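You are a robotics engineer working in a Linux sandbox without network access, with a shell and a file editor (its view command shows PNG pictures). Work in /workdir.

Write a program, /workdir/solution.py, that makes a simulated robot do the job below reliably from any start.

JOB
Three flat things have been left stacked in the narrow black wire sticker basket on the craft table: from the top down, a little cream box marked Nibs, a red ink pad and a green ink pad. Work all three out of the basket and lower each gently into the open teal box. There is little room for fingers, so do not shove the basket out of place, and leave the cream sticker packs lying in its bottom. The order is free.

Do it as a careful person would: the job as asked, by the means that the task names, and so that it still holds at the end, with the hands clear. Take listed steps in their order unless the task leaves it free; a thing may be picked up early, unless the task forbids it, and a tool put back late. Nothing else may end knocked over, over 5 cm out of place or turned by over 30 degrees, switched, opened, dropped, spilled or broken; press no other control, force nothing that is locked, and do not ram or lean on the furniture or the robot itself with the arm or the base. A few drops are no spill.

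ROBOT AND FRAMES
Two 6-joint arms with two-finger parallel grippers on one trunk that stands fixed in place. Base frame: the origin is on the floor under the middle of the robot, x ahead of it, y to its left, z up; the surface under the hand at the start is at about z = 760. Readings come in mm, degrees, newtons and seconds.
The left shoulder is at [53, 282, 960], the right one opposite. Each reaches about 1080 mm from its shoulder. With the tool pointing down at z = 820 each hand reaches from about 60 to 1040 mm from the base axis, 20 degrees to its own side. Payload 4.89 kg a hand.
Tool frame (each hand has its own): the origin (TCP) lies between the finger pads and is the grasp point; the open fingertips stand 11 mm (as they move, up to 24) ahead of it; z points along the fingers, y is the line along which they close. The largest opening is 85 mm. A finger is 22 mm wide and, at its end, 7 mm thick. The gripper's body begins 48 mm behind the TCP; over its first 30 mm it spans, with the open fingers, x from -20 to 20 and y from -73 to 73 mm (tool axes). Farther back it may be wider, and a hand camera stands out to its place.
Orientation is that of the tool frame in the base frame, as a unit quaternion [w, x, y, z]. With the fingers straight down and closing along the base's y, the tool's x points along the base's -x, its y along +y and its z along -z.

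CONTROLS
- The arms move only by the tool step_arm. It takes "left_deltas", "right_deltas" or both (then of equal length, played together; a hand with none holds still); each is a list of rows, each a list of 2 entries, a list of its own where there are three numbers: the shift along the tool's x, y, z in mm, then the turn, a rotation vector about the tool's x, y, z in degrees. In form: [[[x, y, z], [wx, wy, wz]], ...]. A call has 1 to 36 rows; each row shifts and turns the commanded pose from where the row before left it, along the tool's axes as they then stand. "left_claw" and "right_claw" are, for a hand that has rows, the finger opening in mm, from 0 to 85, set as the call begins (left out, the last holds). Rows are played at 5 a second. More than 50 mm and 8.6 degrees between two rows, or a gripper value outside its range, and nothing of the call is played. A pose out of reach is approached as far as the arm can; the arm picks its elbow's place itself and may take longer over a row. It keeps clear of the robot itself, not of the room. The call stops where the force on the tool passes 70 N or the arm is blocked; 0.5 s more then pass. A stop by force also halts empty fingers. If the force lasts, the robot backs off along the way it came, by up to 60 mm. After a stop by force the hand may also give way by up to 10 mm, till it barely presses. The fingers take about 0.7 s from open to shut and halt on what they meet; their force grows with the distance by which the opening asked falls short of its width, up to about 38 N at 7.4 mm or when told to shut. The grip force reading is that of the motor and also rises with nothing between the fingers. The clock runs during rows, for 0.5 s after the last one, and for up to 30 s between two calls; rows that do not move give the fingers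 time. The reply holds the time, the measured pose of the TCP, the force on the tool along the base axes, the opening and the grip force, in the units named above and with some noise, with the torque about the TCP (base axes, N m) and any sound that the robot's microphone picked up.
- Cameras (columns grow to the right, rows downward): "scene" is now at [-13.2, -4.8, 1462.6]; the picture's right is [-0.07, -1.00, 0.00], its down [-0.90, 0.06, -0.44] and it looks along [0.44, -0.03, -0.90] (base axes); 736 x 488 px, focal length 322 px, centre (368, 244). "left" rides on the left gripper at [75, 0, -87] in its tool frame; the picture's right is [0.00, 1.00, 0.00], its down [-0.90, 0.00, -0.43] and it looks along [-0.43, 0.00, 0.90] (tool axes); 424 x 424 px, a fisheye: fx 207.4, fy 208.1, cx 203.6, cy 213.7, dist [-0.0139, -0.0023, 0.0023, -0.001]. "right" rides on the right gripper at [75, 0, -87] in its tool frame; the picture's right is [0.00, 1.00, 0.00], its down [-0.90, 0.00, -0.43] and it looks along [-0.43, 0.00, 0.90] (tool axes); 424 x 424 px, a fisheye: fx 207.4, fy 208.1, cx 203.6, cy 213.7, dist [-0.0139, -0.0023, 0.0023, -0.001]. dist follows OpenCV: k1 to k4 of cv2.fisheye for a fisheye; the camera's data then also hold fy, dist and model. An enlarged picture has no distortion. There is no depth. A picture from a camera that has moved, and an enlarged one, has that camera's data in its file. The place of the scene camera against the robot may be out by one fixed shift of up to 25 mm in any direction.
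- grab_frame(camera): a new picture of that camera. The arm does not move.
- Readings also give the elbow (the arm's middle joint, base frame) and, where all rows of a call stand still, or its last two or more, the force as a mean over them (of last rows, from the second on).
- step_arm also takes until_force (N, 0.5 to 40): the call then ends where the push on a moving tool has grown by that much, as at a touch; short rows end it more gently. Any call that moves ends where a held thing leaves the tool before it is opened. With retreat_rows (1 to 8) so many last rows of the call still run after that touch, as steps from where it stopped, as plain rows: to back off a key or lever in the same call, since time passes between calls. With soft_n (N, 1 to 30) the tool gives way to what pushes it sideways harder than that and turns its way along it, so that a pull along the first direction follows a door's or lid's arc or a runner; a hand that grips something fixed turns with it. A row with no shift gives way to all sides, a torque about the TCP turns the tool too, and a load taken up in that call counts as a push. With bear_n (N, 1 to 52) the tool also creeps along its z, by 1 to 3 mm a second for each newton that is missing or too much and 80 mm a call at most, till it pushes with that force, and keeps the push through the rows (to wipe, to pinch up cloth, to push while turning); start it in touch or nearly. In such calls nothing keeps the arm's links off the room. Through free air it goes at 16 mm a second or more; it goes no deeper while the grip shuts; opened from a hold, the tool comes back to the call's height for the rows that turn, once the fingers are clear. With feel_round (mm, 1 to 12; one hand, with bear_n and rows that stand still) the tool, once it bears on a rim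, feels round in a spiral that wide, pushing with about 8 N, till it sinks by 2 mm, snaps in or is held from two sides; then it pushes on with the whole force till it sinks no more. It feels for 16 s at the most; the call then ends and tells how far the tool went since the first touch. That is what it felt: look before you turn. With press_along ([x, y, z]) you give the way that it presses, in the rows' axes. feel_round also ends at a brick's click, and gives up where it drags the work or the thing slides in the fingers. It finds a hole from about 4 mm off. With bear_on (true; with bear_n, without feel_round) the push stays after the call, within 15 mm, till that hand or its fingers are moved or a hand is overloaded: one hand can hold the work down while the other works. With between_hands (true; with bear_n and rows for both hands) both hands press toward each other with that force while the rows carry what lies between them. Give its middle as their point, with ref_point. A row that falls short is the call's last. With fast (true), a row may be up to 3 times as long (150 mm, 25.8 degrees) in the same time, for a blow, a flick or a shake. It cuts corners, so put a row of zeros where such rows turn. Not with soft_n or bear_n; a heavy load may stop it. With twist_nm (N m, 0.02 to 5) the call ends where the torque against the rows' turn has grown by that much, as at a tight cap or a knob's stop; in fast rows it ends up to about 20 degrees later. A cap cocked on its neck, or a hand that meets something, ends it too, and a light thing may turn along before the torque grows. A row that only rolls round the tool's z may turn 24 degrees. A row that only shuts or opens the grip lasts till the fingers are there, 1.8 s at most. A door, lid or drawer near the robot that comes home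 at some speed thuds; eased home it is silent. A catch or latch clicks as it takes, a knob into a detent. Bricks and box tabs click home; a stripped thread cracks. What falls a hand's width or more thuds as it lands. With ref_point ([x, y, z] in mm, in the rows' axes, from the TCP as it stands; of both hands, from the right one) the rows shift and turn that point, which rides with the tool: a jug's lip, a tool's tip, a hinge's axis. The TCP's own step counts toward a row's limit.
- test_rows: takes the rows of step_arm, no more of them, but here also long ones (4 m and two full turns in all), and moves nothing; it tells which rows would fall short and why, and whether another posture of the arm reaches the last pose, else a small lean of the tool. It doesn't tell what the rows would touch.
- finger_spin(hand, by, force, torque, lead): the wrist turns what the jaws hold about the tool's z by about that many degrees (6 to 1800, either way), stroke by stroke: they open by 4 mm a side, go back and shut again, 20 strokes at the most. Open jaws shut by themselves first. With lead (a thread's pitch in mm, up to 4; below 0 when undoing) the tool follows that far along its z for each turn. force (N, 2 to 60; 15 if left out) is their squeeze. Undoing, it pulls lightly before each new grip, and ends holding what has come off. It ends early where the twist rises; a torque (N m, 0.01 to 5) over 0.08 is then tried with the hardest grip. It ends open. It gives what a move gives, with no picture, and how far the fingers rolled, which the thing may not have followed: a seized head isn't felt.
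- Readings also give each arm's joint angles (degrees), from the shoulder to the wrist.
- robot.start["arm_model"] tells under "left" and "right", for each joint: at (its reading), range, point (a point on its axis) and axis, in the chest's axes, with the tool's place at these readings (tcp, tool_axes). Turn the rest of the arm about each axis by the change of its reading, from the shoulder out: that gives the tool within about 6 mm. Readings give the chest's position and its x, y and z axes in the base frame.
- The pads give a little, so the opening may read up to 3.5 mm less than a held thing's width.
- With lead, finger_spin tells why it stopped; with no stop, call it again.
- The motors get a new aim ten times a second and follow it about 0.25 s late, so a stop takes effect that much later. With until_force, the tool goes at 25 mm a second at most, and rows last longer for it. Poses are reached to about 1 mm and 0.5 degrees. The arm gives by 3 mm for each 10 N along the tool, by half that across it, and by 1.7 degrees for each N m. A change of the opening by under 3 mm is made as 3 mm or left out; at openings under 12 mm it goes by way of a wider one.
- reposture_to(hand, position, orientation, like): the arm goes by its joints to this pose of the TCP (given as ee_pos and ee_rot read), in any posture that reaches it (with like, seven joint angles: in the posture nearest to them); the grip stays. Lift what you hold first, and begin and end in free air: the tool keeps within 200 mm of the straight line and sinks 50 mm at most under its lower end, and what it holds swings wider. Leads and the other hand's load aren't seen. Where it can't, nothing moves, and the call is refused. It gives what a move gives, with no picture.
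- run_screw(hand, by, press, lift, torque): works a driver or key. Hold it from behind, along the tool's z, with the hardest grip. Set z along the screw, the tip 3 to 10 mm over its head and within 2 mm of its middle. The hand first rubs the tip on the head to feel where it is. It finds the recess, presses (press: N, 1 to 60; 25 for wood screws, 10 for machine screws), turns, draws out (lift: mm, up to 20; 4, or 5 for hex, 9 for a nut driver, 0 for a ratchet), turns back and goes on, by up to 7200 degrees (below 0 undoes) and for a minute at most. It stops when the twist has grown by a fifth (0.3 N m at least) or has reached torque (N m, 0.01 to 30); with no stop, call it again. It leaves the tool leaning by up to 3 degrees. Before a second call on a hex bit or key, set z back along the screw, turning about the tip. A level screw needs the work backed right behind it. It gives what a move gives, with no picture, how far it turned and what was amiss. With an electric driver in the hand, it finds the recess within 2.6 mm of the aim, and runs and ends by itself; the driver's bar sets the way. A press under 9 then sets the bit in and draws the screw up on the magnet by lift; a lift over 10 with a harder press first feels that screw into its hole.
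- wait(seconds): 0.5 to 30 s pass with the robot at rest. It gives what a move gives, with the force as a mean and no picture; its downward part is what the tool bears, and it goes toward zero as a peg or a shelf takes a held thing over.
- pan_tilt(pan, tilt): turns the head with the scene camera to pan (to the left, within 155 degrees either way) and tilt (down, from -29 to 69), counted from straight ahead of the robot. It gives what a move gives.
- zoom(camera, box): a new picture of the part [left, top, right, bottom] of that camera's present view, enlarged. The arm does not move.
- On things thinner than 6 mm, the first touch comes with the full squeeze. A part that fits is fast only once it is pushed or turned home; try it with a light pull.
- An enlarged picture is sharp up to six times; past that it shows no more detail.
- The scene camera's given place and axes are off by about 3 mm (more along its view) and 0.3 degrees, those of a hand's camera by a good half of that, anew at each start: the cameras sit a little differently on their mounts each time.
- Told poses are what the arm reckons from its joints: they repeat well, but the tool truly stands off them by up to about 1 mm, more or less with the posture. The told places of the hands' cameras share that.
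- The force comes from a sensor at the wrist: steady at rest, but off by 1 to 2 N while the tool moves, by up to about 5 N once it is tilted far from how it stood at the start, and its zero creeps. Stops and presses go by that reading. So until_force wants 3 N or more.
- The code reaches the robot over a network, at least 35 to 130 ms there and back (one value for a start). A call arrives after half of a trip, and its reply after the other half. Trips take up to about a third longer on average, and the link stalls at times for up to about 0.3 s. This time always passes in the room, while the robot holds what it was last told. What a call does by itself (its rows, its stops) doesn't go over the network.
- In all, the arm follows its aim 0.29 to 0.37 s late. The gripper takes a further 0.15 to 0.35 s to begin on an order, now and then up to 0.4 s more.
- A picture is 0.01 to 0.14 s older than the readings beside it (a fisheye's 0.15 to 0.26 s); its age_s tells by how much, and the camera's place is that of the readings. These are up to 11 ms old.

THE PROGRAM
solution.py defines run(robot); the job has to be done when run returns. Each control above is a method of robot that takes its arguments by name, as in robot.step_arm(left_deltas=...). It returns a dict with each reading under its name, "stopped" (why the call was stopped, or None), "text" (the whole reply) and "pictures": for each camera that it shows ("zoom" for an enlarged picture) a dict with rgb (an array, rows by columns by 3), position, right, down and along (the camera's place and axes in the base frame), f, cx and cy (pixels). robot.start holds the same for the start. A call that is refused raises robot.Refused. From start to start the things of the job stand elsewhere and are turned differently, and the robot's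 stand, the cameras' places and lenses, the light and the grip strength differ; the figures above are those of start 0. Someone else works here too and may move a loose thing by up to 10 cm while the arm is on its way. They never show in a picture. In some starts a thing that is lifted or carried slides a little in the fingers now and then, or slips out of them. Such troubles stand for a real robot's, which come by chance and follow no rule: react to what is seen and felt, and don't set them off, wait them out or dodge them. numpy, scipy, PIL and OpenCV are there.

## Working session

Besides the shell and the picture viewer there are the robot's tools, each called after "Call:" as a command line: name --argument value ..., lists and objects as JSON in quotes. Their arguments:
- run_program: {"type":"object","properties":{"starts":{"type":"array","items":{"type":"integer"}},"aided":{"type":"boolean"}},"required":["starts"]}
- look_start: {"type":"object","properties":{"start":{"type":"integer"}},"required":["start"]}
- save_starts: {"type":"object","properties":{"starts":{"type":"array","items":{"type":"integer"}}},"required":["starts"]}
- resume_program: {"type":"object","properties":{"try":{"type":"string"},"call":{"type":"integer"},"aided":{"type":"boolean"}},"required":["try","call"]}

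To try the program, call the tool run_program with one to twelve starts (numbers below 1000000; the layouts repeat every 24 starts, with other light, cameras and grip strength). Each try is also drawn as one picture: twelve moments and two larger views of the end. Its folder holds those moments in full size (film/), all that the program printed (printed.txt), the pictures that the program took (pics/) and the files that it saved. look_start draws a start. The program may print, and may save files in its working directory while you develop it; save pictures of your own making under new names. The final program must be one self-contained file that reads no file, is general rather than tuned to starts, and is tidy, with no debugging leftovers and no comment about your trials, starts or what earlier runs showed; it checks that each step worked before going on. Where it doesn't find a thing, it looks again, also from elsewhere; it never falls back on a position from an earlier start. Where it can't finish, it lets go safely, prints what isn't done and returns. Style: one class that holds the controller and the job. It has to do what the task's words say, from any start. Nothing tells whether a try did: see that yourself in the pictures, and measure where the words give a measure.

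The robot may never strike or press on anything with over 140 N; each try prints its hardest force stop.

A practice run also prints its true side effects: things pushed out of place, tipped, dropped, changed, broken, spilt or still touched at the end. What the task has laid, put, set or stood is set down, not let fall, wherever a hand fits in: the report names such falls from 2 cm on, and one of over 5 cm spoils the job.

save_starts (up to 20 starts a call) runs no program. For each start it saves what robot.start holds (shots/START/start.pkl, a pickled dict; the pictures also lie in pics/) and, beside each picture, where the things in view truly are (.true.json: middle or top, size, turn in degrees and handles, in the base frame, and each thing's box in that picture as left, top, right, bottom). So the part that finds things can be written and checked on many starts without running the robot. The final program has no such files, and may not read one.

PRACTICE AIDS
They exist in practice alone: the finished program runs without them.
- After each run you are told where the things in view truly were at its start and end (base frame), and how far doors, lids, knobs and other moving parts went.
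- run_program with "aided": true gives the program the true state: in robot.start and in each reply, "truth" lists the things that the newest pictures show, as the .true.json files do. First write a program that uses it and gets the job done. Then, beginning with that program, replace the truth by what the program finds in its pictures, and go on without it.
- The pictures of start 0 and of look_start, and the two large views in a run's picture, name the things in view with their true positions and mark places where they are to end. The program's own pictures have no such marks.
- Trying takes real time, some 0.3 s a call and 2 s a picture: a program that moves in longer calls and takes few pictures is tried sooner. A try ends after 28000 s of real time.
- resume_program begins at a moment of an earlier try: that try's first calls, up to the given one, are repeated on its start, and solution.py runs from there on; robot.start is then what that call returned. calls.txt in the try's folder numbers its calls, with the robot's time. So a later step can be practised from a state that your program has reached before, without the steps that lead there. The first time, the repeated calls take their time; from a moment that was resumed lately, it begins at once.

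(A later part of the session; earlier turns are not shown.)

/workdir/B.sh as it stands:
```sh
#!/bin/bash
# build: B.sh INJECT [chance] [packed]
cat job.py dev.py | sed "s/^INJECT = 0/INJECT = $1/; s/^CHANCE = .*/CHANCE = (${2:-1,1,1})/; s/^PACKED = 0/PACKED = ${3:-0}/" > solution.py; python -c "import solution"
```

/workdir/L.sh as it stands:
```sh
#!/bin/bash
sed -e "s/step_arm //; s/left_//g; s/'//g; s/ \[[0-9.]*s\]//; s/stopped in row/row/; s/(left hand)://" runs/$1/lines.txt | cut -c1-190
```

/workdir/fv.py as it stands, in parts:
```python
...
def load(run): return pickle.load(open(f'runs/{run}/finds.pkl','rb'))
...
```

Call:
run_program --starts '[158,160,162,164,165,167,181]' --aided true

```text
start 158: the program ran to its end; ended at 213 s after 139 calls; force stops 0; side effects: tin of nibs was dropped, not set down; tin of nibs was let fall 7 cm into its place; picture: runs/050_start158/film.png
truly, at the start (base frame, mm): tin of nibs middle [320.0, 130.0, 830.0], turned 90.0 degrees; open gift box middle [380.0, -161.0, 800.0], turned 150.0 degrees; red ink pad middle [320.0, 130.0, 814.0], turned -180.0 degrees; green ink pad middle [320.0, 130.0, 799.0], turned -180.0 degrees; sage notebook middle [570.0, 129.0, 864.0], turned 128.0 degrees; sage notebook middle [560.0, 121.0, 864.0], turned 128.0 degrees; sage notebook middle [550.0, 114.0, 864.0], turned 128.0 degrees; thick notebook middle [605.0, -35.0, 877.0], turned 100.0 degrees; corner rounder lever middle [354.0, -404.0, 1082.0], turned to -0.0 degrees (shut 0.0, open 82.0); box of push pins middle [460.0, 160.0, 787.0], turned 95.0 degrees; wire easel middle [561.0, 122.0, 825.0], turned 128.0 degrees; corner rounder ram middle [372.0, -450.0, 987.0], slid to -0.0 (shut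 0.0, open 70.0); wire basket middle [325.0, 125.0, 795.0], turned 90.0 degrees; sticker pack middle [325.0, 125.0, 785.0], turned 90.0 degrees; sticker pack middle [325.0, 125.0, 771.0], turned 88.0 degrees; corner rounder die middle [372.0, -450.0, 872.0], slid to -0.0 (shut 0.0, open 34.0)
truly, at the end (base frame, mm): tin of nibs middle [380.0, -154.0, 772.0], turned 7.0 degrees; open gift box middle [381.0, -163.0, 800.0], turned 150.0 degrees; red ink pad middle [380.0, -161.0, 787.0], turned 101.0 degrees; green ink pad middle [383.0, -164.0, 802.0], turned 71.0 degrees; thick notebook middle [605.0, -35.0, 877.0], turned 100.0 degrees; sage notebook middle [550.0, 114.0, 864.0], turned 128.0 degrees; corner rounder lever middle [354.0, -404.0, 1082.0], turned to -0.0 degrees (shut 0.0, open 82.0); sage notebook middle [560.0, 121.0, 864.0], turned 128.0 degrees; wire basket middle [325.0, 128.0, 795.0], turned 90.0 degrees; sticker pack middle [326.0, 129.0, 785.0], turned 90.0 degrees; sage notebook middle [570.0, 129.0, 864.0], turned 128.0 degrees; sticker pack middle [326.0, 129.0, 771.0], turned 87.0 degrees; corner rounder ram middle [372.0, -450.0, 987.0], slid to -0.0 (shut 0.0, open 70.0); box of push pins middle [460.0, 160.0, 787.0], turned 95.0 degrees; wire easel middle [561.0, 122.0, 825.0], turned 128.0 degrees; corner rounder die middle [372.0, -450.0, 872.0], slid to -0.0 (shut 0.0, open 34.0)
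truly, parts that move: corner rounder lever turns from 0 (shut) to 82 (open) degrees: -0 at the start, -0 to -0 on the way, -0 at the end; corner rounder ram slides from 0 (shut) to 70 (open) mm: -0 at the start, -0 to -0 on the way, -0 at the end; corner rounder die slides from 0 (shut) to 34 (open) mm: -0 at the start, -0 to -0 on the way, -0 at the end; eyelet setter lever turns from 0 (shut) to 82 (open) degrees: -0 at the start, -0 to -0 on the way, -0 at the end
Nibs box: it slipped from the fingers; looking again
green ink pad: it slipped from the fingers; looking again
All three things lie in the teal box.
t 212.5 | t INJ@[367. -99.] | t | r | g INJ@[352. -24.] | g

start 160: the program ran to its end; ended at 188 s after 130 calls; force stops 0; side effects: none; picture: runs/050_start160/film.png
truly, at the start (base frame, mm): tin of nibs middle [370.0, 130.0, 830.0], turned 90.0 degrees; open gift box middle [496.0, -219.0, 800.0], turned -19.0 degrees; red ink pad middle [370.0, 130.0, 814.0], turned -180.0 degrees; green ink pad middle [370.0, 130.0, 799.0], turned -180.0 degrees; corner rounder lever middle [404.0, -404.0, 1082.0], turned to -0.0 degrees (shut 0.0, open 82.0); sage notebook middle [620.0, 129.0, 864.0], turned 128.0 degrees; sage notebook middle [610.0, 121.0, 864.0], turned 128.0 degrees; sage notebook middle [600.0, 114.0, 864.0], turned 128.0 degrees; corner rounder ram middle [422.0, -450.0, 987.0], slid to -0.0 (shut 0.0, open 70.0); box of push pins middle [510.0, 160.0, 787.0], turned 95.0 degrees; wire easel middle [611.0, 122.0, 825.0], turned 128.0 degrees; thick notebook middle [655.0, -35.0, 877.0], turned 100.0 degrees; corner rounder die middle [422.0, -450.0, 872.0], slid to -0.0 (shut 0.0, open 34.0); wire basket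 middle [375.0, 125.0, 795.0], turned 90.0 degrees; sticker pack middle [375.0, 125.0, 785.0], turned 90.0 degrees; sticker pack middle [375.0, 125.0, 771.0], turned 88.0 degrees
truly, at the end (base frame, mm): open gift box middle [496.0, -219.0, 800.0], turned -19.0 degrees; red ink pad middle [493.0, -220.0, 787.0], turned 109.0 degrees; green ink pad middle [498.0, -221.0, 802.0], turned 109.0 degrees; thick notebook middle [655.0, -35.0, 877.0], turned 100.0 degrees; corner rounder lever middle [404.0, -404.0, 1082.0], turned to -0.0 degrees (shut 0.0, open 82.0); corner rounder ram middle [422.0, -450.0, 987.0], slid to -0.0 (shut 0.0, open 70.0); corner rounder die middle [422.0, -450.0, 872.0], slid to -0.0 (shut 0.0, open 34.0); sage notebook middle [600.0, 114.0, 864.0], turned 128.0 degrees; sage notebook middle [610.0, 121.0, 864.0], turned 128.0 degrees; sage notebook middle [620.0, 129.0, 864.0], turned 128.0 degrees; corner rounder middle [419.0, -450.0, 869.0], turned 90.0 degrees; eyelet setter lever middle [394.0, -634.0, 1068.0], turned to -0.0 degrees (shut 0.0, open 82.0); wire easel middle [611.0, 122.0, 825.0], turned 128.0 degrees; wire basket middle [375.0, 129.0, 795.0], turned 90.0 degrees; sticker pack middle [376.0, 130.0, 785.0], turned 90.0 degrees; box of push pins middle [510.0, 160.0, 787.0], turned 95.0 degrees
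truly, parts that move: corner rounder lever turns from 0 (shut) to 82 (open) degrees: -0 at the start, -0 to -0 on the way, -0 at the end; corner rounder ram slides from 0 (shut) to 70 (open) mm: -0 at the start, -0 to -0 on the way, -0 at the end; corner rounder die slides from 0 (shut) to 34 (open) mm: -0 at the start, -0 to -0 on the way, -0 at the end; eyelet setter lever turns from 0 (shut) to 82 (open) degrees: -0 at the start, -0 to -0 on the way, -0 at the end
Nibs box: it slipped from the fingers; looking again
green ink pad: it slipped from the fingers; looking again
All three things lie in the teal box.
t 187.8 | t INJ@[ 454. -114.] | t | r | g INJ@[ 471. -152.] | g slide4@892

start 162: the program ran to its end; ended at 222 s after 140 calls; force stops 0; side effects: gift box open was pushed out of place; picture: runs/050_start162/film.png
truly, at the start (base frame, mm): tin of nibs middle [320.0, 130.0, 830.0], turned 90.0 degrees; open gift box middle [418.0, -142.0, 800.0], turned 85.0 degrees; red ink pad middle [320.0, 130.0, 814.0], turned -180.0 degrees; green ink pad middle [320.0, 130.0, 799.0], turned -180.0 degrees; sage notebook middle [570.0, 129.0, 864.0], turned 128.0 degrees; sage notebook middle [560.0, 121.0, 864.0], turned 128.0 degrees; sage notebook middle [550.0, 114.0, 864.0], turned 128.0 degrees; corner rounder lever middle [354.0, -404.0, 1082.0], turned to -0.0 degrees (shut 0.0, open 82.0); thick notebook middle [605.0, -35.0, 877.0], turned 100.0 degrees; box of push pins middle [460.0, 160.0, 787.0], turned 95.0 degrees; corner rounder ram middle [372.0, -450.0, 987.0], slid to -0.0 (shut 0.0, open 70.0); wire easel middle [561.0, 122.0, 825.0], turned 128.0 degrees; wire basket middle [325.0, 125.0, 795.0], turned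 90.0 degrees; sticker pack middle [325.0, 125.0, 785.0], turned 90.0 degrees; sticker pack middle [325.0, 125.0, 771.0], turned 88.0 degrees; memo pad middle [700.0, -390.0, 764.0], turned 86.0 degrees
truly, at the end (base frame, mm): tin of nibs middle [322.0, -124.0, 772.0], turned 1.0 degrees; open gift box middle [327.0, -124.0, 800.0], turned 83.0 degrees; red ink pad middle [326.0, -124.0, 787.0], turned 90.0 degrees; green ink pad middle [323.0, -113.0, 802.0], turned -89.0 degrees; wire basket middle [325.0, 128.0, 795.0], turned 90.0 degrees; sticker pack middle [325.0, 128.0, 785.0], turned 90.0 degrees; sticker pack middle [325.0, 128.0, 771.0], turned 88.0 degrees; thick notebook middle [605.0, -35.0, 877.0], turned 100.0 degrees; sage notebook middle [550.0, 114.0, 864.0], turned 128.0 degrees; sage notebook middle [560.0, 121.0, 864.0], turned 128.0 degrees; corner rounder lever middle [354.0, -404.0, 1082.0], turned to -0.0 degrees (shut 0.0, open 82.0); box of push pins middle [460.0, 160.0, 787.0], turned 95.0 degrees; sage notebook middle [570.0, 129.0, 864.0], turned 128.0 degrees; wire easel middle [561.0, 122.0, 825.0], turned 128.0 degrees; corner rounder ram middle [372.0, -450.0, 987.0], slid to -0.0 (shut 0.0, open 70.0); eyelet setter lever middle [344.0, -634.0, 1068.0], turned to -0.0 degrees (shut 0.0, open 82.0)
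truly, parts that move: corner rounder lever turns from 0 (shut) to 82 (open) degrees: -0 at the start, -0 to -0 on the way, -0 at the end; corner rounder ram slides from 0 (shut) to 70 (open) mm: -0 at the start, -0 to -0 on the way, -0 at the end; eyelet setter lever turns from 0 (shut) to 82 (open) degrees: -0 at the start, -0 to -0 on the way, -0 at the end; corner rounder die slides from 0 (shut) to 34 (open) mm: -0 at the start, -0 to -0 on the way, -0 at the end
Nibs box: it slipped from the fingers; looking again
Nibs box: a finger met something on the way down; looking again
green ink pad: it slipped from the fingers; looking again
All three things lie in the teal box.
t 221.7 | t INJ@[376. -34.] | t | g INJ@[321.   5.] | g

start 164: the program ran to its end; ended at 231 s after 148 calls; force stops 0; side effects: none; picture: runs/050_start164/film.png
truly, at the start (base frame, mm): tin of nibs middle [417.0, 106.0, 830.0], turned 135.0 degrees; open gift box middle [709.0, -93.0, 800.0], turned -158.0 degrees; red ink pad middle [417.0, 106.0, 814.0], turned -135.0 degrees; green ink pad middle [417.0, 106.0, 799.0], turned -135.0 degrees; sage notebook middle [595.0, 282.0, 864.0], turned 173.0 degrees; sage notebook middle [593.0, 270.0, 864.0], turned 173.0 degrees; sage notebook middle [592.0, 257.0, 864.0], turned 173.0 degrees; corner rounder lever middle [819.0, -247.0, 1082.0], turned to -0.0 degrees (shut 0.0, open 82.0); thick notebook middle [735.0, 191.0, 877.0], turned 145.0 degrees; corner rounder ram middle [864.0, -267.0, 987.0], slid to -0.0 (shut 0.0, open 70.0); wire easel middle [593.0, 270.0, 825.0], turned 173.0 degrees; box of push pins middle [495.0, 226.0, 787.0], turned 140.0 degrees; corner rounder die middle [865.0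, -267.0, 872.0], slid to -0.0 (shut 0.0, open 34.0); corner rounder middle [862.0, -269.0, 869.0], turned 135.0 degrees; wire basket middle [424.0, 106.0, 795.0], turned 135.0 degrees; sticker pack middle [424.0, 106.0, 785.0], turned 135.0 degrees
truly, at the end (base frame, mm): tin of nibs middle [709.0, -93.0, 772.0], turned 55.0 degrees; open gift box middle [709.0, -94.0, 800.0], turned -158.0 degrees; red ink pad middle [708.0, -93.0, 787.0], turned 145.0 degrees; green ink pad middle [709.0, -94.0, 802.0], turned 144.0 degrees; corner rounder lever middle [819.0, -247.0, 1082.0], turned to -0.0 degrees (shut 0.0, open 82.0); thick notebook middle [735.0, 191.0, 877.0], turned 145.0 degrees; corner rounder ram middle [864.0, -267.0, 987.0], slid to -0.0 (shut 0.0, open 70.0); corner rounder die middle [865.0, -267.0, 872.0], slid to -0.0 (shut 0.0, open 34.0); sage notebook middle [592.0, 257.0, 864.0], turned 173.0 degrees; corner rounder middle [862.0, -269.0, 869.0], turned 135.0 degrees; sage notebook middle [593.0, 270.0, 864.0], turned 173.0 degrees; wire basket middle [422.0, 108.0, 795.0], turned 135.0 degrees; sticker pack middle [420.0, 110.0, 785.0], turned 136.0 degrees; sage notebook middle [595.0, 282.0, 864.0], turned 173.0 degrees; eyelet setter lever middle [975.0, -417.0, 1068.0], turned to -0.0 degrees (shut 0.0, open 82.0); sticker pack middle [420.0, 110.0, 771.0], turned 133.0 degrees
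truly, parts that move: corner rounder lever turns from 0 (shut) to 82 (open) degrees: -0 at the start, -0 to -0 on the way, -0 at the end; corner rounder ram slides from 0 (shut) to 70 (open) mm: -0 at the start, -0 to -0 on the way, -0 at the end; corner rounder die slides from 0 (shut) to 34 (open) mm: -0 at the start, -0 to -0 on the way, -0 at the end; eyelet setter lever turns from 0 (shut) to 82 (open) degrees: -0 at the start, -0 to -0 on the way, -0 at the end; eyelet setter die slides from 0 (shut) to 34 (open) mm: -0 at the start, -0 to -0 on the way, -0 at the end; eyelet setter ram slides from 0 (shut) to 70 (open) mm: -0 at the start, -0 to -0 on the way, -0 at the end
Nibs box: it slipped from the fingers; looking again
green ink pad: it slipped from the fingers; looking again
green ink pad: the fingers felt nothing where it was seen; looking again
All three things lie in the teal box.
t 230.7 | t INJ@[416. 108.] | t | r | g INJ@[548.  18.] | g

start 165: the program ran to its end; ended at 186 s after 123 calls; force stops 0; side effects: none; picture: runs/050_start165/film.png
truly, at the start (base frame, mm): tin of nibs middle [417.0, 106.0, 830.0], turned 135.0 degrees; open gift box middle [678.0, -74.0, 800.0], turned 6.0 degrees; red ink pad middle [417.0, 106.0, 814.0], turned -135.0 degrees; green ink pad middle [417.0, 106.0, 799.0], turned -135.0 degrees; sage notebook middle [595.0, 282.0, 864.0], turned 173.0 degrees; sage notebook middle [593.0, 270.0, 864.0], turned 173.0 degrees; sage notebook middle [592.0, 257.0, 864.0], turned 173.0 degrees; thick notebook middle [735.0, 191.0, 877.0], turned 145.0 degrees; corner rounder lever middle [819.0, -247.0, 1082.0], turned to -0.0 degrees (shut 0.0, open 82.0); wire easel middle [593.0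, 270.0, 825.0], turned 173.0 degrees; box of push pins middle [495.0, 226.0, 787.0], turned 140.0 degrees; corner rounder ram middle [864.0, -267.0, 987.0], slid to -0.0 (shut 0.0, open 70.0); wire basket middle [424.0, 106.0, 795.0], turned 135.0 degrees; sticker pack middle [424.0, 106.0, 785.0], turned 135.0 degrees; sticker pack middle [424.0, 106.0, 771.0], turned 133.0 degrees; corner rounder die middle [865.0, -267.0, 872.0], slid to -0.0 (shut 0.0, open 34.0)
truly, at the end (base frame, mm): tin of nibs middle [680.0, -79.0, 772.0], turned 54.0 degrees; open gift box middle [678.0, -74.0, 800.0], turned 6.0 degrees; red ink pad middle [679.0, -76.0, 787.0], turned 145.0 degrees; green ink pad middle [678.0, -75.0, 802.0], turned 144.0 degrees; thick notebook middle [735.0, 191.0, 877.0], turned 145.0 degrees; corner rounder lever middle [819.0, -247.0, 1082.0], turned to -0.0 degrees (shut 0.0, open 82.0); corner rounder ram middle [864.0, -267.0, 987.0], slid to -0.0 (shut 0.0, open 70.0); sage notebook middle [592.0, 257.0, 864.0], turned 173.0 degrees; wire basket middle [424.0, 106.0, 795.0], turned 135.0 degrees; sticker pack middle [424.0, 106.0, 785.0], turned 135.0 degrees; sage notebook middle [593.0, 270.0, 864.0], turned 173.0 degrees; sticker pack middle [424.0, 106.0, 771.0], turned 133.0 degrees; sage notebook middle [595.0, 282.0, 864.0], turned 173.0 degrees; corner rounder die middle [865.0, -267.0, 872.0], slid to -0.0 (shut 0.0, open 34.0); box of push pins middle [495.0, 226.0, 787.0], turned 140.0 degrees; eyelet setter lever middle [975.0, -417.0, 1068.0], turned to -0.0 degrees (shut 0.0, open 82.0)
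truly, parts that move: corner rounder lever turns from 0 (shut) to 82 (open) degrees: -0 at the start, -0 to -0 on the way, -0 at the end; corner rounder ram slides from 0 (shut) to 70 (open) mm: -0 at the start, -0 to -0 on the way, -0 at the end; corner rounder die slides from 0 (shut) to 34 (open) mm: -0 at the start, -0 to -0 on the way, -0 at the end; eyelet setter lever turns from 0 (shut) to 82 (open) degrees: -0 at the start, -0 to -0 on the way, -0 at the end
Nibs box: it slipped from the fingers; looking again
green ink pad: it slipped from the fingers; looking again
All three things lie in the teal box.
t 186.1 | t INJ@[464.  72.] | t slide2@875 | r | g INJ@[440.  90.] | g

start 167: the program ran to its end; ended at 203 s after 133 calls; force stops 0; side effects: none; picture: runs/050_start167/film.png
truly, at the start (base frame, mm): tin of nibs middle [320.0, 130.0, 830.0], turned 90.0 degrees; open gift box middle [445.0, -120.0, 800.0], turned -62.0 degrees; red ink pad middle [320.0, 130.0, 814.0], turned -180.0 degrees; green ink pad middle [320.0, 130.0, 799.0], turned -180.0 degrees; thick notebook middle [605.0, -35.0, 877.0], turned 100.0 degrees; corner rounder lever middle [354.0, -404.0, 1082.0], turned to -0.0 degrees (shut 0.0, open 82.0); sage notebook middle [570.0, 129.0, 864.0], turned 128.0 degrees; sage notebook middle [560.0, 121.0, 864.0], turned 128.0 degrees; sage notebook middle [550.0, 114.0, 864.0], turned 128.0 degrees; corner rounder ram middle [372.0, -450.0, 987.0], slid to -0.0 (shut 0.0, open 70.0); memo pad middle [700.0, -390.0, 764.0], turned 86.0 degrees; corner rounder die middle [372.0, -450.0, 872.0], slid to -0.0 (shut 0.0, open 34.0); box of push pins middle [460.0, 160.0, 787.0], turned 95.0 degrees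; wire easel middle [561.0, 122.0, 825.0], turned 128.0 degrees
truly, at the end (base frame, mm): tin of nibs middle [444.0, -118.0, 772.0], turned 26.0 degrees; open gift box middle [445.0, -120.0, 800.0], turned -62.0 degrees; red ink pad middle [445.0, -120.0, 787.0], turned 117.0 degrees; green ink pad middle [444.0, -120.0, 802.0], turned 116.0 degrees; thick notebook middle [605.0, -35.0, 877.0], turned 100.0 degrees; sage notebook middle [550.0, 114.0, 864.0], turned 128.0 degrees; sage notebook middle [560.0, 121.0, 864.0], turned 128.0 degrees; sage notebook middle [570.0, 129.0, 864.0], turned 128.0 degrees; box of push pins middle [460.0, 160.0, 787.0], turned 95.0 degrees; wire easel middle [561.0, 122.0, 825.0], turned 128.0 degrees; wire basket middle [325.0, 127.0, 795.0], turned 90.0 degrees; sticker pack middle [325.0, 128.0, 785.0], turned 90.0 degrees; sticker pack middle [325.0, 128.0, 771.0], turned 88.0 degrees; corner rounder lever middle [354.0, -404.0, 1082.0], turned to -0.0 degrees (shut 0.0, open 82.0); corner rounder ram middle [372.0, -450.0, 987.0], slid to -0.0 (shut 0.0, open 70.0); eyelet setter lever middle [344.0, -634.0, 1068.0], turned to -0.0 degrees (shut 0.0, open 82.0)
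truly, parts that move: corner rounder lever turns from 0 (shut) to 82 (open) degrees: -0 at the start, -0 to -0 on the way, -0 at the end; corner rounder ram slides from 0 (shut) to 70 (open) mm: -0 at the start, -0 to -0 on the way, -0 at the end; corner rounder die slides from 0 (shut) to 34 (open) mm: -0 at the start, -0 to -0 on the way, -0 at the end; eyelet setter lever turns from 0 (shut) to 82 (open) degrees: -0 at the start, -0 to -0 on the way, -0 at the end
Nibs box: it slipped from the fingers; looking again
green ink pad: it slipped from the fingers; looking again
All three things lie in the teal box.
t 203.4 | t INJ@[324. 121.] | t | r | g INJ@[368.  37.] | g

start 181: the program ran to its end; ended at 690 s after 451 calls; force stops 0; side effects: green pad was dropped, not set down; tin of nibs was dropped, not set down; tin of nibs was let fall 9 cm into its place; picture: runs/050_start181/film.png
truly, at the start (base frame, mm): tin of nibs middle [720.0, -30.0, 830.0], turned 180.0 degrees; open gift box middle [956.0, 14.0, 800.0], turned -91.0 degrees; red ink pad middle [720.0, -30.0, 814.0], turned -90.0 degrees; green ink pad middle [720.0, -30.0, 799.0], turned -90.0 degrees; sage notebook middle [721.0, 220.0, 864.0], turned -142.0 degrees; sage notebook middle [729.0, 210.0, 864.0], turned -142.0 degrees; sage notebook middle [736.0, 200.0, 864.0], turned -142.0 degrees; wire easel middle [728.0, 210.0, 825.0], turned -142.0 degrees; box of push pins middle [690.0, 110.0, 787.0], turned -175.0 degrees; thick notebook middle [885.0, 255.0, 877.0], turned -170.0 degrees; wire basket middle [725.0, -25.0, 795.0], turned 180.0 degrees; sticker pack middle [725.0, -25.0, 785.0], turned -180.0 degrees; floral planner middle [552.0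, 403.0, 650.0], turned -96.0 degrees; floral planner middle [533.0, 405.0, 650.0], turned -96.0 degrees; floral planner middle [514.0, 407.0, 650.0], turned -96.0 degrees; floral planner middle [494.0, 409.0, 650.0], turned -96.0 degrees
truly, at the end (base frame, mm): 
truly, parts that move: corner rounder lever turns from 0 (shut) to 82 (open) degrees: -0 at the start, -0 to -0 on the way, -0 at the end; corner rounder die slides from 0 (shut) to 34 (open) mm: -0 at the start, -0 to -0 on the way, -0 at the end; corner rounder ram slides from 0 (shut) to 70 (open) mm: -0 at the start, -0 to -0 on the way, -0 at the end
Nibs box: it slipped from the fingers; looking again
green ink pad: it slipped from the fingers; looking again
green ink pad: the hand does not get to where it should go; looking again
green ink pad: the hand does not get to where it should go; looking again
Not in the teal box: Nibs box, green ink pad
t 690.2 | t INJ@[850.  -6.] | r | g INJ@[827.  11.]
```

```bash
cd /workdir; ./L.sh 050_start162 | grep -v "^   pic" | sed -n 18,95p | cut -c1-175
```

```text
  27.1 {deltas: 2, claw: 20.0} -> [318.4, 131.9, 929.3] F[-0.1, 0.5, 0.1] o19.9 g0.1 j131,28  
  28.1 {deltas: 2} -> [319.0, 131.7, 875.2] F[-0.1, -0.6, 0.1] o19.9 g0.0 j136,28  
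  30.1 {deltas: 10, until_force: 3} -> [318.9, 131.8, 861.8] F[0.1, -0.3, 1.6] o19.9 g0.1 j137,28 row 7  the force  
   touch Nibs box = 837.41 
   plan_grip Nibs box = (12.5 G[318.9 131.5 837.7] y-0 z[0. 0. 1.] w70.0 o80.0) 
  31.1 {deltas: 1} -> [318.8, 131.8, 882.0] F[-0.5, -0.3, -0.2] o20.3 g0.0 j136,28  
  32.0 {deltas: 1} -> [318.6, 131.9, 881.9] F[-0.1, -0.4, -0.3] o20.3 g0.0 j136,28  
  34.1 {deltas: 3, claw: 80.0} -> [318.7, 131.9, 881.9] F[-0.1, -0.4, -0.2] o80.0 g0.0 j136,28  
   fit print on the Nibs box = (0.91 B[318.2 130.8 829.4] y-0.6 t0 up[ 0. -0.  1.]) 
  36.7 {deltas: 9, until_force: 5} -> [319.1, 131.7, 837.8] F[-0.6, -0.7, 0.4] o80.0 g0.1 j139,28  
  39.0 {deltas: 3, claw: 0.0} -> [319.1, 131.7, 838.1] F[-0.7, -0.5, 0.5] o69.9 g22.6 j139,28   rel[ 0.9  0.3 -8.1] tilt0
   plan_rest Nibs box = G[ 414.9 -144.2  782.8] y-71 z[0. 0. 1.] w70.0 o79.0 
  47.0 {deltas: 13} -> [386.8, -64.7, 936.0] F[-0.2, -0.4, -0.2] o0.0 g18.1 j102,-29 injected 
  49.5 {deltas: 9, claw: 85.0} -> [436.9, -64.9, 929.5] F[-0.5, 0.0, 0.2] o85.1 g0.1 j97,40  
  50.7 {deltas: 2, claw: 85.0} -> [386.8, -125.1, 929.5] F[-0.3, 0.1, 0.0] o85.1 g0.0 j93,47  
  52.0 {deltas: 3, claw: 85.0} -> [386.8, -5.1, 929.8] F[0.0, -0.8, -0.2] o85.1 g0.1 j110,38  
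   find_thing Nibs box = (B[350.6   7.3 765.5] y83.4 t14 up[-0.24 -0.    0.97] Nibs box) s0.60 T[353, 6, 768] y-6 t180
  56.0 {deltas: 1, claw: 85.0} -> [400.7, 7.2, 929.6] F[-0.9, -0.8, -0.1] o85.1 g0.0 j110,36  
  57.2 {deltas: 2, claw: 85.0} -> [350.8, -53.3, 929.7] F[-0.1, -0.1, 0.3] o85.1 g0.1 j107,45  
  58.5 {deltas: 3, claw: 85.0} -> [349.9, 67.1, 929.7] F[-0.6, -0.9, 0.2] o85.1 g0.1 j122,34  
   find_thing Nibs box = (B[350.7   5.9 766.4] y-96.1 t16 up[-0.27 -0.07  0.96] Nibs box) s0.69 T[353, 6, 768] y-6 t180
   find_holder teal box = B[ 326.8 -124.7  802.4] y81.8 t0 up[0. 0. 1.] T[329, -124, 800] y82 t0
   find_holder wire basket = B[323.3 127.6 796.4] y0.0 t0 up[0. 0. 1.] T[325, 125, 795] y90 t0
   plan_grip Nibs box = (13.18 G[350.9   4.8 770.6] y-96 z[ 0.04 -0.26  0.96] w70.0 o80.0) 
  64.7 {deltas: 13} -> [356.0, -27.8, 887.6] F[0.1, 0.3, -0.1] o85.1 g0.1 j102,-48  
  66.2 {deltas: 3, claw: 80.0} -> [356.0, -27.7, 887.5] F[0.3, 0.2, -0.1] o80.4 g0.0 j102,-48  
   fit Nibs box = (0.59 B[352.1   4.6 766.4] y-97.4 t16 up[-0.27 -0.07  0.96]) 
  72.0 {deltas: 25, until_force: 5} -> [351.8, 2.5, 778.4] F[0.3, -0.3, -0.7] o80.4 g0.1 j112,-50 row 25  the force 
  73.5 {deltas: 4} -> [351.4, 2.3, 929.6] F[0.4, -0.3, -1.2] o80.4 g0.1 j104,-50  
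  76.8 {deltas: 13, claw: 85.0} -> [377.1, 2.0, 930.0] F[-0.5, -0.3, -0.3] o85.1 g0.0 j112,38  
  78.0 {deltas: 2, claw: 85.0} -> [350.8, -57.9, 929.5] F[-0.3, 0.4, 0.1] o85.1 g0.2 j106,45  
  79.4 {deltas: 3, claw: 85.0} -> [351.6, 61.8, 929.8] F[-0.4, -0.3, 0.1] o85.1 g0.1 j121,34  
   find_thing Nibs box = (B[350.8   5.8 765.6] y83.9 t7 up[0.12 0.04 0.99] Nibs box) s0.67 T[353, 6, 768] y-6 t180
   find_holder teal box = B[ 326.2 -125.5  802.4] y82.0 t0 up[0. 0. 1.] T[329, -124, 800] y82 t0
   find_holder wire basket = B[322.3 126.5 796.4] y0.2 t0 up[0. 0. 1.] T[325, 125, 795] y90 t0
   plan_grip Nibs box = (10.7 G[352.6  20.6 771. ] y-96 z[ 0.04 -0.    1.  ] w70.0 o80.0) 
  86.1 {deltas: 12} -> [356.9, 19.4, 886.2] F[0.1, 0.2, 0.5] o85.1 g0.1 j118,-59  
  87.8 {deltas: 3, claw: 80.0} -> [356.8, 19.4, 886.1] F[0.1, 0.2, 0.6] o80.4 g0.1 j118,-59  
   fit Nibs box = (0.54 B[352.7   4.4 765.6] y82.7 t7 up[0.12 0.04 0.99]) 
  93.6 {deltas: 24, until_force: 5} -> [351.3, 20.2, 774.6] F[-0.3, 0.1, 1.5] o80.4 g0.1 j124,-58 row 24  the force 
  96.0 {deltas: 3, claw: 0.0} -> [353.5, 19.7, 777.7] F[2.6, 0.0, 6.7] o70.5 g23.0 j123,-58   rel[ -2.5 -13.7  -9.7] tilt180
   plan_rest Nibs box = G[ 324.6 -111.1  786.3] y-89 z[0. 0. 1.] w70.0 o79.0 
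  99.0 {deltas: 10} -> [323.7, -111.1, 877.4] F[-0.7, 0.1, -0.2] o70.5 g22.1 j104,-39   rel[ -0.7 -13.9 -10.4] tilt179
   find_holder teal box = B[ 328.8 -125.6  802.4] y82.0 t0 up[0. 0. 1.] T[329, -124, 800] y82 t0
 100.4 {deltas: 3} -> [322.9, -110.7, 811.4] F[0.0, 0.1, 0.2] o70.5 g22.8 j107,-39   rel[  0.1 -14.3  -9.4] tilt179
 102.6 {deltas: 15, until_force: 3.5} -> [322.8, -110.7, 781.9] F[0.1, -0.1, 0.5] o70.5 g22.1 j108,-39 row 8  the force   rel[  0.2 -14.3  -9.9] tilt180
 104.3 {deltas: 3, claw: 79.0} -> [322.7, -110.7, 782.0] F[-0.2, -0.2, 0.4] o79.2 g0.0 j108,-39  
 105.8 {deltas: 4} -> [321.6, -110.3, 930.1] F[-0.3, 0.0, 0.1] o79.2 g0.0 j100,-39  
 108.9 {deltas: 12, claw: 85.0} -> [372.2, -110.6, 930.3] F[-0.6, -0.2, -0.3] o85.1 g0.0 j96,47  
 110.1 {deltas: 2, claw: 85.0} -> [321.4, -171.7, 930.3] F[0.4, 0.0, 0.3] o85.1 g0.0 j91,54  
 111.5 {deltas: 3, claw: 85.0} -> [322.1, -51.0, 930.2] F[-0.1, -0.4, 0.4] o85.1 g0.0 j110,47  
   find_thing Nibs box = (B[ 320.3 -124.5  772.4] y90.7 t0 up[-0. -0.  1.] Nibs box) s0.75 T[323, -125, 772] y0 t180?
   find_holder teal box = B[ 326.4 -123.4  802.4] y82.5 t0 up[0. 0. 1.] T[329, -124, 800] y82 t0?
 114.8 {deltas: 5, claw: 85.0} -> [371.2, 125.8, 930.7] F[-0.5, -0.9, 0.1] o85.1 g0.0 j126,25  
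 115.9 {deltas: 2, claw: 85.0} -> [321.6, 66.3, 931.3] F[0.2, -0.3, 0.3] o85.1 g0.1 j124,36  
 117.3 {deltas: 3, claw: 85.0} -> [321.7, 185.9, 930.6] F[-0.3, -0.5, -0.1] o85.1 g0.1 j136,19  
   find_thing red ink pad = (B[318.1 131.3 811.7] y0.3 t0 up[-0. -0.  1.] red ink pad) s0.72 T[320, 130, 814] y180 t0?
   find_holder wire basket = B[324.  127.1 796.4] y0.1 t0 up[0. 0. 1.] T[325, 125, 795] y90 t0?
 119.6 {deltas: 2, claw: 20.0} -> [317.4, 130.6, 931.2] F[0.1, 0.0, 0.0] o20.3 g0.0 j131,28  
 120.7 {deltas: 2} -> [317.1, 130.6, 879.7] F[0.1, 0.0, 0.5] o20.3 g0.0 j136,28  
 124.0 {deltas: 15, until_force: 3} -> [317.5, 131.1, 846.0] F[-0.4, -0.7, 1.0] o20.3 g0.1 j138,28 row 14  the force 
   touch red ink pad = 821.61 
   plan_grip red ink pad = (13.2 G[318.1 131.3 821.2] y0 z[-0.  0.  1.] w72.0 o82.0) 
 124.9 {deltas: 1} -> [317.1, 131.2, 884.3] F[0.0, -0.4, -0.2] o20.3 g0.1 j135,28  
 125.8 {deltas: 1} -> [318.3, 130.8, 884.6] F[-0.3, -0.4, -0.5] o20.3 g0.0 j135,28  
 128.1 {deltas: 3, claw: 82.0} -> [318.1, 131.0, 884.6] F[-0.3, 0.0, -0.1] o82.1 g0.1 j136,28  
   fit red ink pad = (0.79 B[318.3 131.1 814.1] y0.2 t0 up[-0. -0.  1.]) 
 131.5 {deltas: 13, until_force: 5} -> [318.1, 131.0, 820.3] F[-0.5, -0.3, 0.7] o82.1 g0.1 j140,28  
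 133.9 {deltas: 3, claw: 0.0} -> [318.1, 130.9, 820.5] F[-0.5, -0.2, 0.6] o72.0 g22.5 j140,28  
   plan_rest red ink pad = G[ 326.1 -123.4  794.1] y-89 z[0. 0. 1.] w72.0 o81.0 
 137.8 {deltas: 14} -> [325.1, -123.6, 873.8] F[-0.2, -0.4, -0.9] o72.0 g22.6 j102,-38  
   find_holder teal box = B[ 328.6 -123.6  802.4] y82.5 t0 up[0. 0. 1.] T[329, -124, 800] y82 t0?
 139.1 {deltas: 2} -> [325.6, -123.5, 822.0] F[-0.4, -0.3, 0.0] o72.0 g22.6 j105,-38  
 141.2 {deltas: 15, until_force: 3.5} -> [325.8, -123.7, 795.9] F[0.4, -1.2, 0.7] o72.0 g22.2 j105,-38 row 8  the force   rel[ 0.2 -2.3 -5.9] tilt0
 142.9 {deltas: 3, claw: 81.0} -> [325.7, -123.7, 796.0] F[-0.3, -0.9, 0.3] o81.1 g0.1 j105,-38  
 144.4 {deltas: 4} -> [325.9, -123.2, 929.4] F[-0.1, -0.5, -0.4] o81.1 g0.0 j99,-38  
 147.5 {deltas: 12, claw: 85.0} -> [375.7, -123.3, 930.2] F[-0.5, -0.3, 0.2] o85.1 g0.0 j94,48  
 148.7 {deltas: 2, claw: 85.0} -> [325.5, -183.6, 930.1] F[-0.1, -0.4, -0.1] o85.1 g0.1 j88,55  
```

View /workdir/runs/050_start162/film.png

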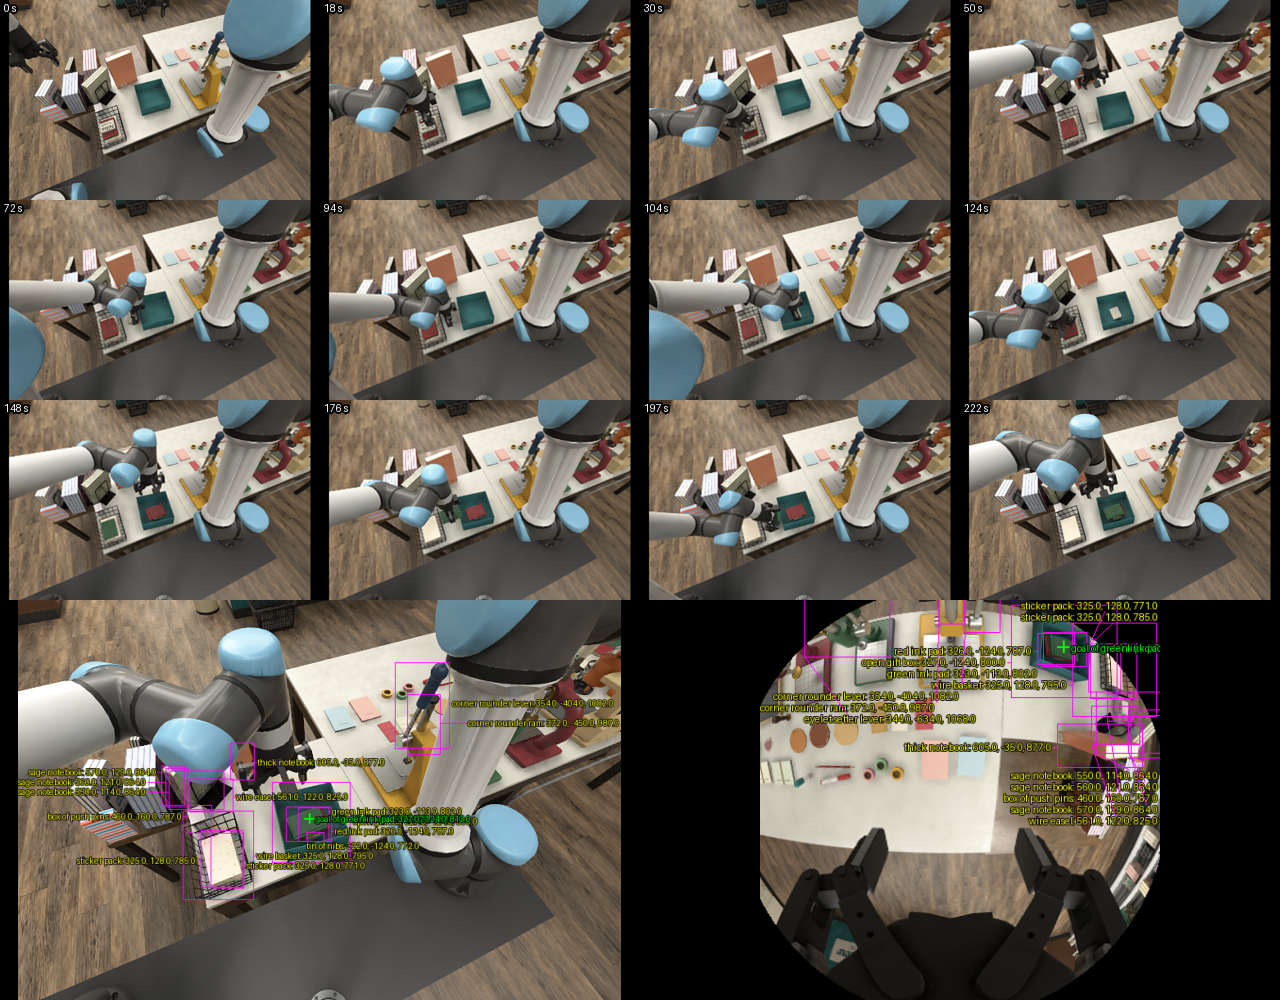

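```bash
cd /workdir && ls runs/050_start162 runs/050_start162/film; sed -n 25,50p runs/050_start162/calls.txt | cut -c1-220; python - <<'E'
import pickle
P=pickle.load(open('runs/050_start162/pics.pkl','rb'))
for i,p in enumerate(P[:16]):
    t=p['T'].get('open gift box'); print(i,p['t'],t and (t['centre'],t['yaw']), 'open gift box' in p['now'])
E
./B.sh 0 0,0,0 0
```

```text
runs/050_start162:
calls.txt
film
film.png
finds.pkl
lines.txt
pics
pics.pkl
printed.txt
solution.py

runs/050_start162/film:
00_0s.png
01_18s.png
02_30s.png
03_50s.png
04_72s.png
05_94s.png
06_104s.png
07_124s.png
08_148s.png
09_176s.png
10_197s.png
11_222s.png
25 36.7 s step_arm
26 39.0 s step_arm
27 42.3 s step_arm
28 43.6 s step_arm
29 44.7 s step_arm
30 47.0 s step_arm
31 49.5 s step_arm
32 49.5 s grab_frame
33 50.7 s step_arm
34 50.7 s grab_frame
35 52.0 s step_arm
36 52.1 s grab_frame
37 56.0 s step_arm
38 56.1 s grab_frame
39 57.2 s step_arm
40 57.2 s grab_frame
41 58.5 s step_arm
42 58.6 s grab_frame
43 64.7 s step_arm
44 66.2 s step_arm
45 66.3 s grab_frame
46 72.0 s step_arm
47 73.5 s step_arm
48 76.8 s step_arm
49 76.9 s grab_frame
50 78.0 s step_arm
0 3.2 ([418.0, -142.0, 800.0], 85.0) True
1 6.3 ([418.0, -142.0, 800.0], 85.0) True
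2 9.2 ([418.0, -142.0, 800.0], 85.0) True
3 12.5 ([418.0, -142.0, 800.0], 85.0) True
4 17.9 ([418.0, -142.0, 800.0], 85.0) True
5 21.8 ([418.0, -142.0, 800.0], 85.0) True
6 23.2 ([418.0, -142.0, 800.0], 85.0) True
7 24.6 ([418.0, -142.0, 800.0], 85.0) True
8 34.1 ([418.0, -142.0, 800.0], 85.0) True
9 49.5 ([329.0, -124.0, 800.0], 82.0) True
10 50.7 ([329.0, -124.0, 800.0], 82.0) True
11 52.0 ([329.0, -124.0, 800.0], 82.0) True
12 56.0 ([329.0, -124.0, 800.0], 82.0) True
13 57.2 ([329.0, -124.0, 800.0], 82.0) True
14 58.5 ([329.0, -124.0, 800.0], 82.0) True
15 66.2 ([329.0, -124.0, 800.0], 82.0) True
```

Call:
run_program --starts '[162]' --aided true

```text
start 162: the program ran to its end; ended at 131 s after 93 calls; force stops 0; side effects: none; picture: runs/051_start162/film.png
truly, at the start (base frame, mm): tin of nibs middle [320.0, 130.0, 830.0], turned 90.0 degrees; open gift box middle [418.0, -142.0, 800.0], turned 85.0 degrees; red ink pad middle [320.0, 130.0, 814.0], turned -180.0 degrees; green ink pad middle [320.0, 130.0, 799.0], turned -180.0 degrees; sage notebook middle [570.0, 129.0, 864.0], turned 128.0 degrees; sage notebook middle [560.0, 121.0, 864.0], turned 128.0 degrees; sage notebook middle [550.0, 114.0, 864.0], turned 128.0 degrees; corner rounder lever middle [354.0, -404.0, 1082.0], turned to -0.0 degrees (shut 0.0, open 82.0); thick notebook middle [605.0, -35.0, 877.0], turned 100.0 degrees; box of push pins middle [460.0, 160.0, 787.0], turned 95.0 degrees; corner rounder ram middle [372.0, -450.0, 987.0], slid to -0.0 (shut 0.0, open 70.0); wire easel middle [561.0, 122.0, 825.0], turned 128.0 degrees; wire basket middle [325.0, 125.0, 795.0], turned 90.0 degrees; sticker pack middle [325.0, 125.0, 785.0], turned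 90.0 degrees; sticker pack middle [325.0, 125.0, 771.0], turned 88.0 degrees; memo pad middle [700.0, -390.0, 764.0], turned 86.0 degrees
truly, at the end (base frame, mm): tin of nibs middle [417.0, -144.0, 772.0], turned 19.0 degrees; open gift box middle [418.0, -142.0, 800.0], turned 85.0 degrees; red ink pad middle [417.0, -144.0, 787.0], turned 109.0 degrees; green ink pad middle [417.0, -143.0, 802.0], turned 109.0 degrees; thick notebook middle [605.0, -35.0, 877.0], turned 100.0 degrees; sage notebook middle [550.0, 114.0, 864.0], turned 128.0 degrees; sage notebook middle [560.0, 121.0, 864.0], turned 128.0 degrees; sage notebook middle [570.0, 129.0, 864.0], turned 128.0 degrees; wire basket middle [325.0, 126.0, 795.0], turned 90.0 degrees; sticker pack middle [325.0, 127.0, 785.0], turned 90.0 degrees; sticker pack middle [325.0, 127.0, 771.0], turned 88.0 degrees; box of push pins middle [460.0, 160.0, 787.0], turned 95.0 degrees; corner rounder lever middle [354.0, -404.0, 1082.0], turned to -0.0 degrees (shut 0.0, open 82.0); wire easel middle [561.0, 122.0, 825.0], turned 128.0 degrees; corner rounder ram middle [372.0, -450.0, 987.0], slid to -0.0 (shut 0.0, open 70.0); corner rounder die middle [372.0, -450.0, 872.0], slid to -0.0 (shut 0.0, open 34.0)
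truly, parts that move: corner rounder lever turns from 0 (shut) to 82 (open) degrees: -0 at the start, -0 to -0 on the way, -0 at the end; corner rounder ram slides from 0 (shut) to 70 (open) mm: -0 at the start, -0 to -0 on the way, -0 at the end; eyelet setter lever turns from 0 (shut) to 82 (open) degrees: -0 at the start, -0 to -0 on the way, -0 at the end; corner rounder die slides from 0 (shut) to 34 (open) mm: -0 at the start, -0 to -0 on the way, -0 at the end
All three things lie in the teal box.
t 130.7 | t | r | g
```

```bash
cd /workdir && cat > solution.py <<'E'
def run(robot):
    s = robot.start
    print(s['time_s'], s['left_ee_pos'], s['left_opening'], s['left_wrist_force'], s['left_joint angles'], s['text'][-300:].replace('\n', ' | '))
    for cam in ('left', 'scene', 'right'):
        r = robot.grab_frame(camera=cam)
        print(cam, [(t['name'], t['centre'], t['yaw'], t['tilt']) for t in r['truth'] if t['name'] in ('open gift box', 'tin of nibs')])
E
```

```text
(no output)
```

Call:
resume_program --try "050_start162" --call 27 --aided true

```text
start 162: the program ran to its end; ended at 42 s after 3 calls; force stops 0; side effects: tin of nibs is still touched; picture: runs/052_start162/film.png
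truly, at the start (base frame, mm): tin of nibs middle [320.0, 130.0, 830.0], turned 90.0 degrees; open gift box middle [418.0, -142.0, 800.0], turned 85.0 degrees; red ink pad middle [320.0, 130.0, 814.0], turned -180.0 degrees; green ink pad middle [320.0, 130.0, 799.0], turned -180.0 degrees; sage notebook middle [570.0, 129.0, 864.0], turned 128.0 degrees; sage notebook middle [560.0, 121.0, 864.0], turned 128.0 degrees; sage notebook middle [550.0, 114.0, 864.0], turned 128.0 degrees; corner rounder lever middle [354.0, -404.0, 1082.0], turned to -0.0 degrees (shut 0.0, open 82.0); thick notebook middle [605.0, -35.0, 877.0], turned 100.0 degrees; box of push pins middle [460.0, 160.0, 787.0], turned 95.0 degrees; corner rounder ram middle [372.0, -450.0, 987.0], slid to -0.0 (shut 0.0, open 70.0); wire easel middle [561.0, 122.0, 825.0], turned 128.0 degrees; wire basket middle [325.0, 125.0, 795.0], turned 90.0 degrees; sticker pack middle [325.0, 125.0, 785.0], turned 90.0 degrees; sticker pack middle [325.0, 125.0, 771.0], turned 88.0 degrees; memo pad middle [700.0, -390.0, 764.0], turned 86.0 degrees
truly, at the end (base frame, mm): tin of nibs middle [377.0, -35.0, 867.0], turned 19.0 degrees; open gift box middle [418.0, -142.0, 800.0], turned 85.0 degrees; red ink pad middle [320.0, 130.0, 814.0], turned 180.0 degrees; green ink pad middle [320.0, 130.0, 799.0], turned 180.0 degrees; wire basket middle [325.0, 125.0, 795.0], turned 90.0 degrees; sticker pack middle [325.0, 125.0, 785.0], turned 90.0 degrees; sticker pack middle [325.0, 125.0, 771.0], turned 88.0 degrees; sage notebook middle [550.0, 114.0, 864.0], turned 128.0 degrees; box of push pins middle [460.0, 160.0, 787.0], turned 95.0 degrees; thick notebook middle [605.0, -35.0, 877.0], turned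 100.0 degrees; sage notebook middle [560.0, 121.0, 864.0], turned 128.0 degrees; sage notebook middle [570.0, 129.0, 864.0], turned 128.0 degrees; wire easel middle [561.0, 122.0, 825.0], turned 128.0 degrees; corner rounder lever middle [354.0, -404.0, 1082.0], turned to -0.0 degrees (shut 0.0, open 82.0); corner rounder ram middle [372.0, -450.0, 987.0], slid to -0.0 (shut 0.0, open 70.0); eyelet setter lever middle [344.0, -634.0, 1068.0], turned to -0.0 degrees (shut 0.0, open 82.0)
truly, parts that move: corner rounder lever turns from 0 (shut) to 82 (open) degrees: -0 at the start, -0 to -0 on the way, -0 at the end; corner rounder ram slides from 0 (shut) to 70 (open) mm: -0 at the start, -0 to -0 on the way, -0 at the end; eyelet setter lever turns from 0 (shut) to 82 (open) degrees: -0 at the start, -0 to -0 on the way, -0 at the end; corner rounder die slides from 0 (shut) to 34 (open) mm: -0 at the start, -0 to -0 on the way, -0 at the end
42.3 [376.1, -34.0, 875.3] 69.9 [-0.4, 0.1, -0.4] [41.1, 18.0, 0.0, 111.1, 129.3, 90.0, -30.1] oint angles: [-16.0, 13.9, 0.0, 58.4, 72.3, 90.0, -16.0] | right_elbow: [159.9, -440.8, 1372.9] | left joints allow a turn about the tool's z of: [140.0, -200.0] | chest position: [0.1, -0.1, 960.1] | chest axes: [[1.0, -0.0001, 0.0], [0.0001, 1.0, -0.0001], [0.0, 0.0001, 1.0]] | head pan, tilt: [-22.5, 58.5]
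left [('tin of nibs', [377.0, -35.0, 867.0], 19.0, 0), ('open gift box', [418.0, -142.0, 800.0], 85.0, 0)]
scene [('tin of nibs', [377.0, -35.0, 867.0], 19.0, 0), ('open gift box', [418.0, -142.0, 800.0], 85.0, 0)]
right [('tin of nibs', [377.0, -35.0, 867.0], 19.0, 0), ('open gift box', [418.0, -142.0, 800.0], 85.0, 0)]
```

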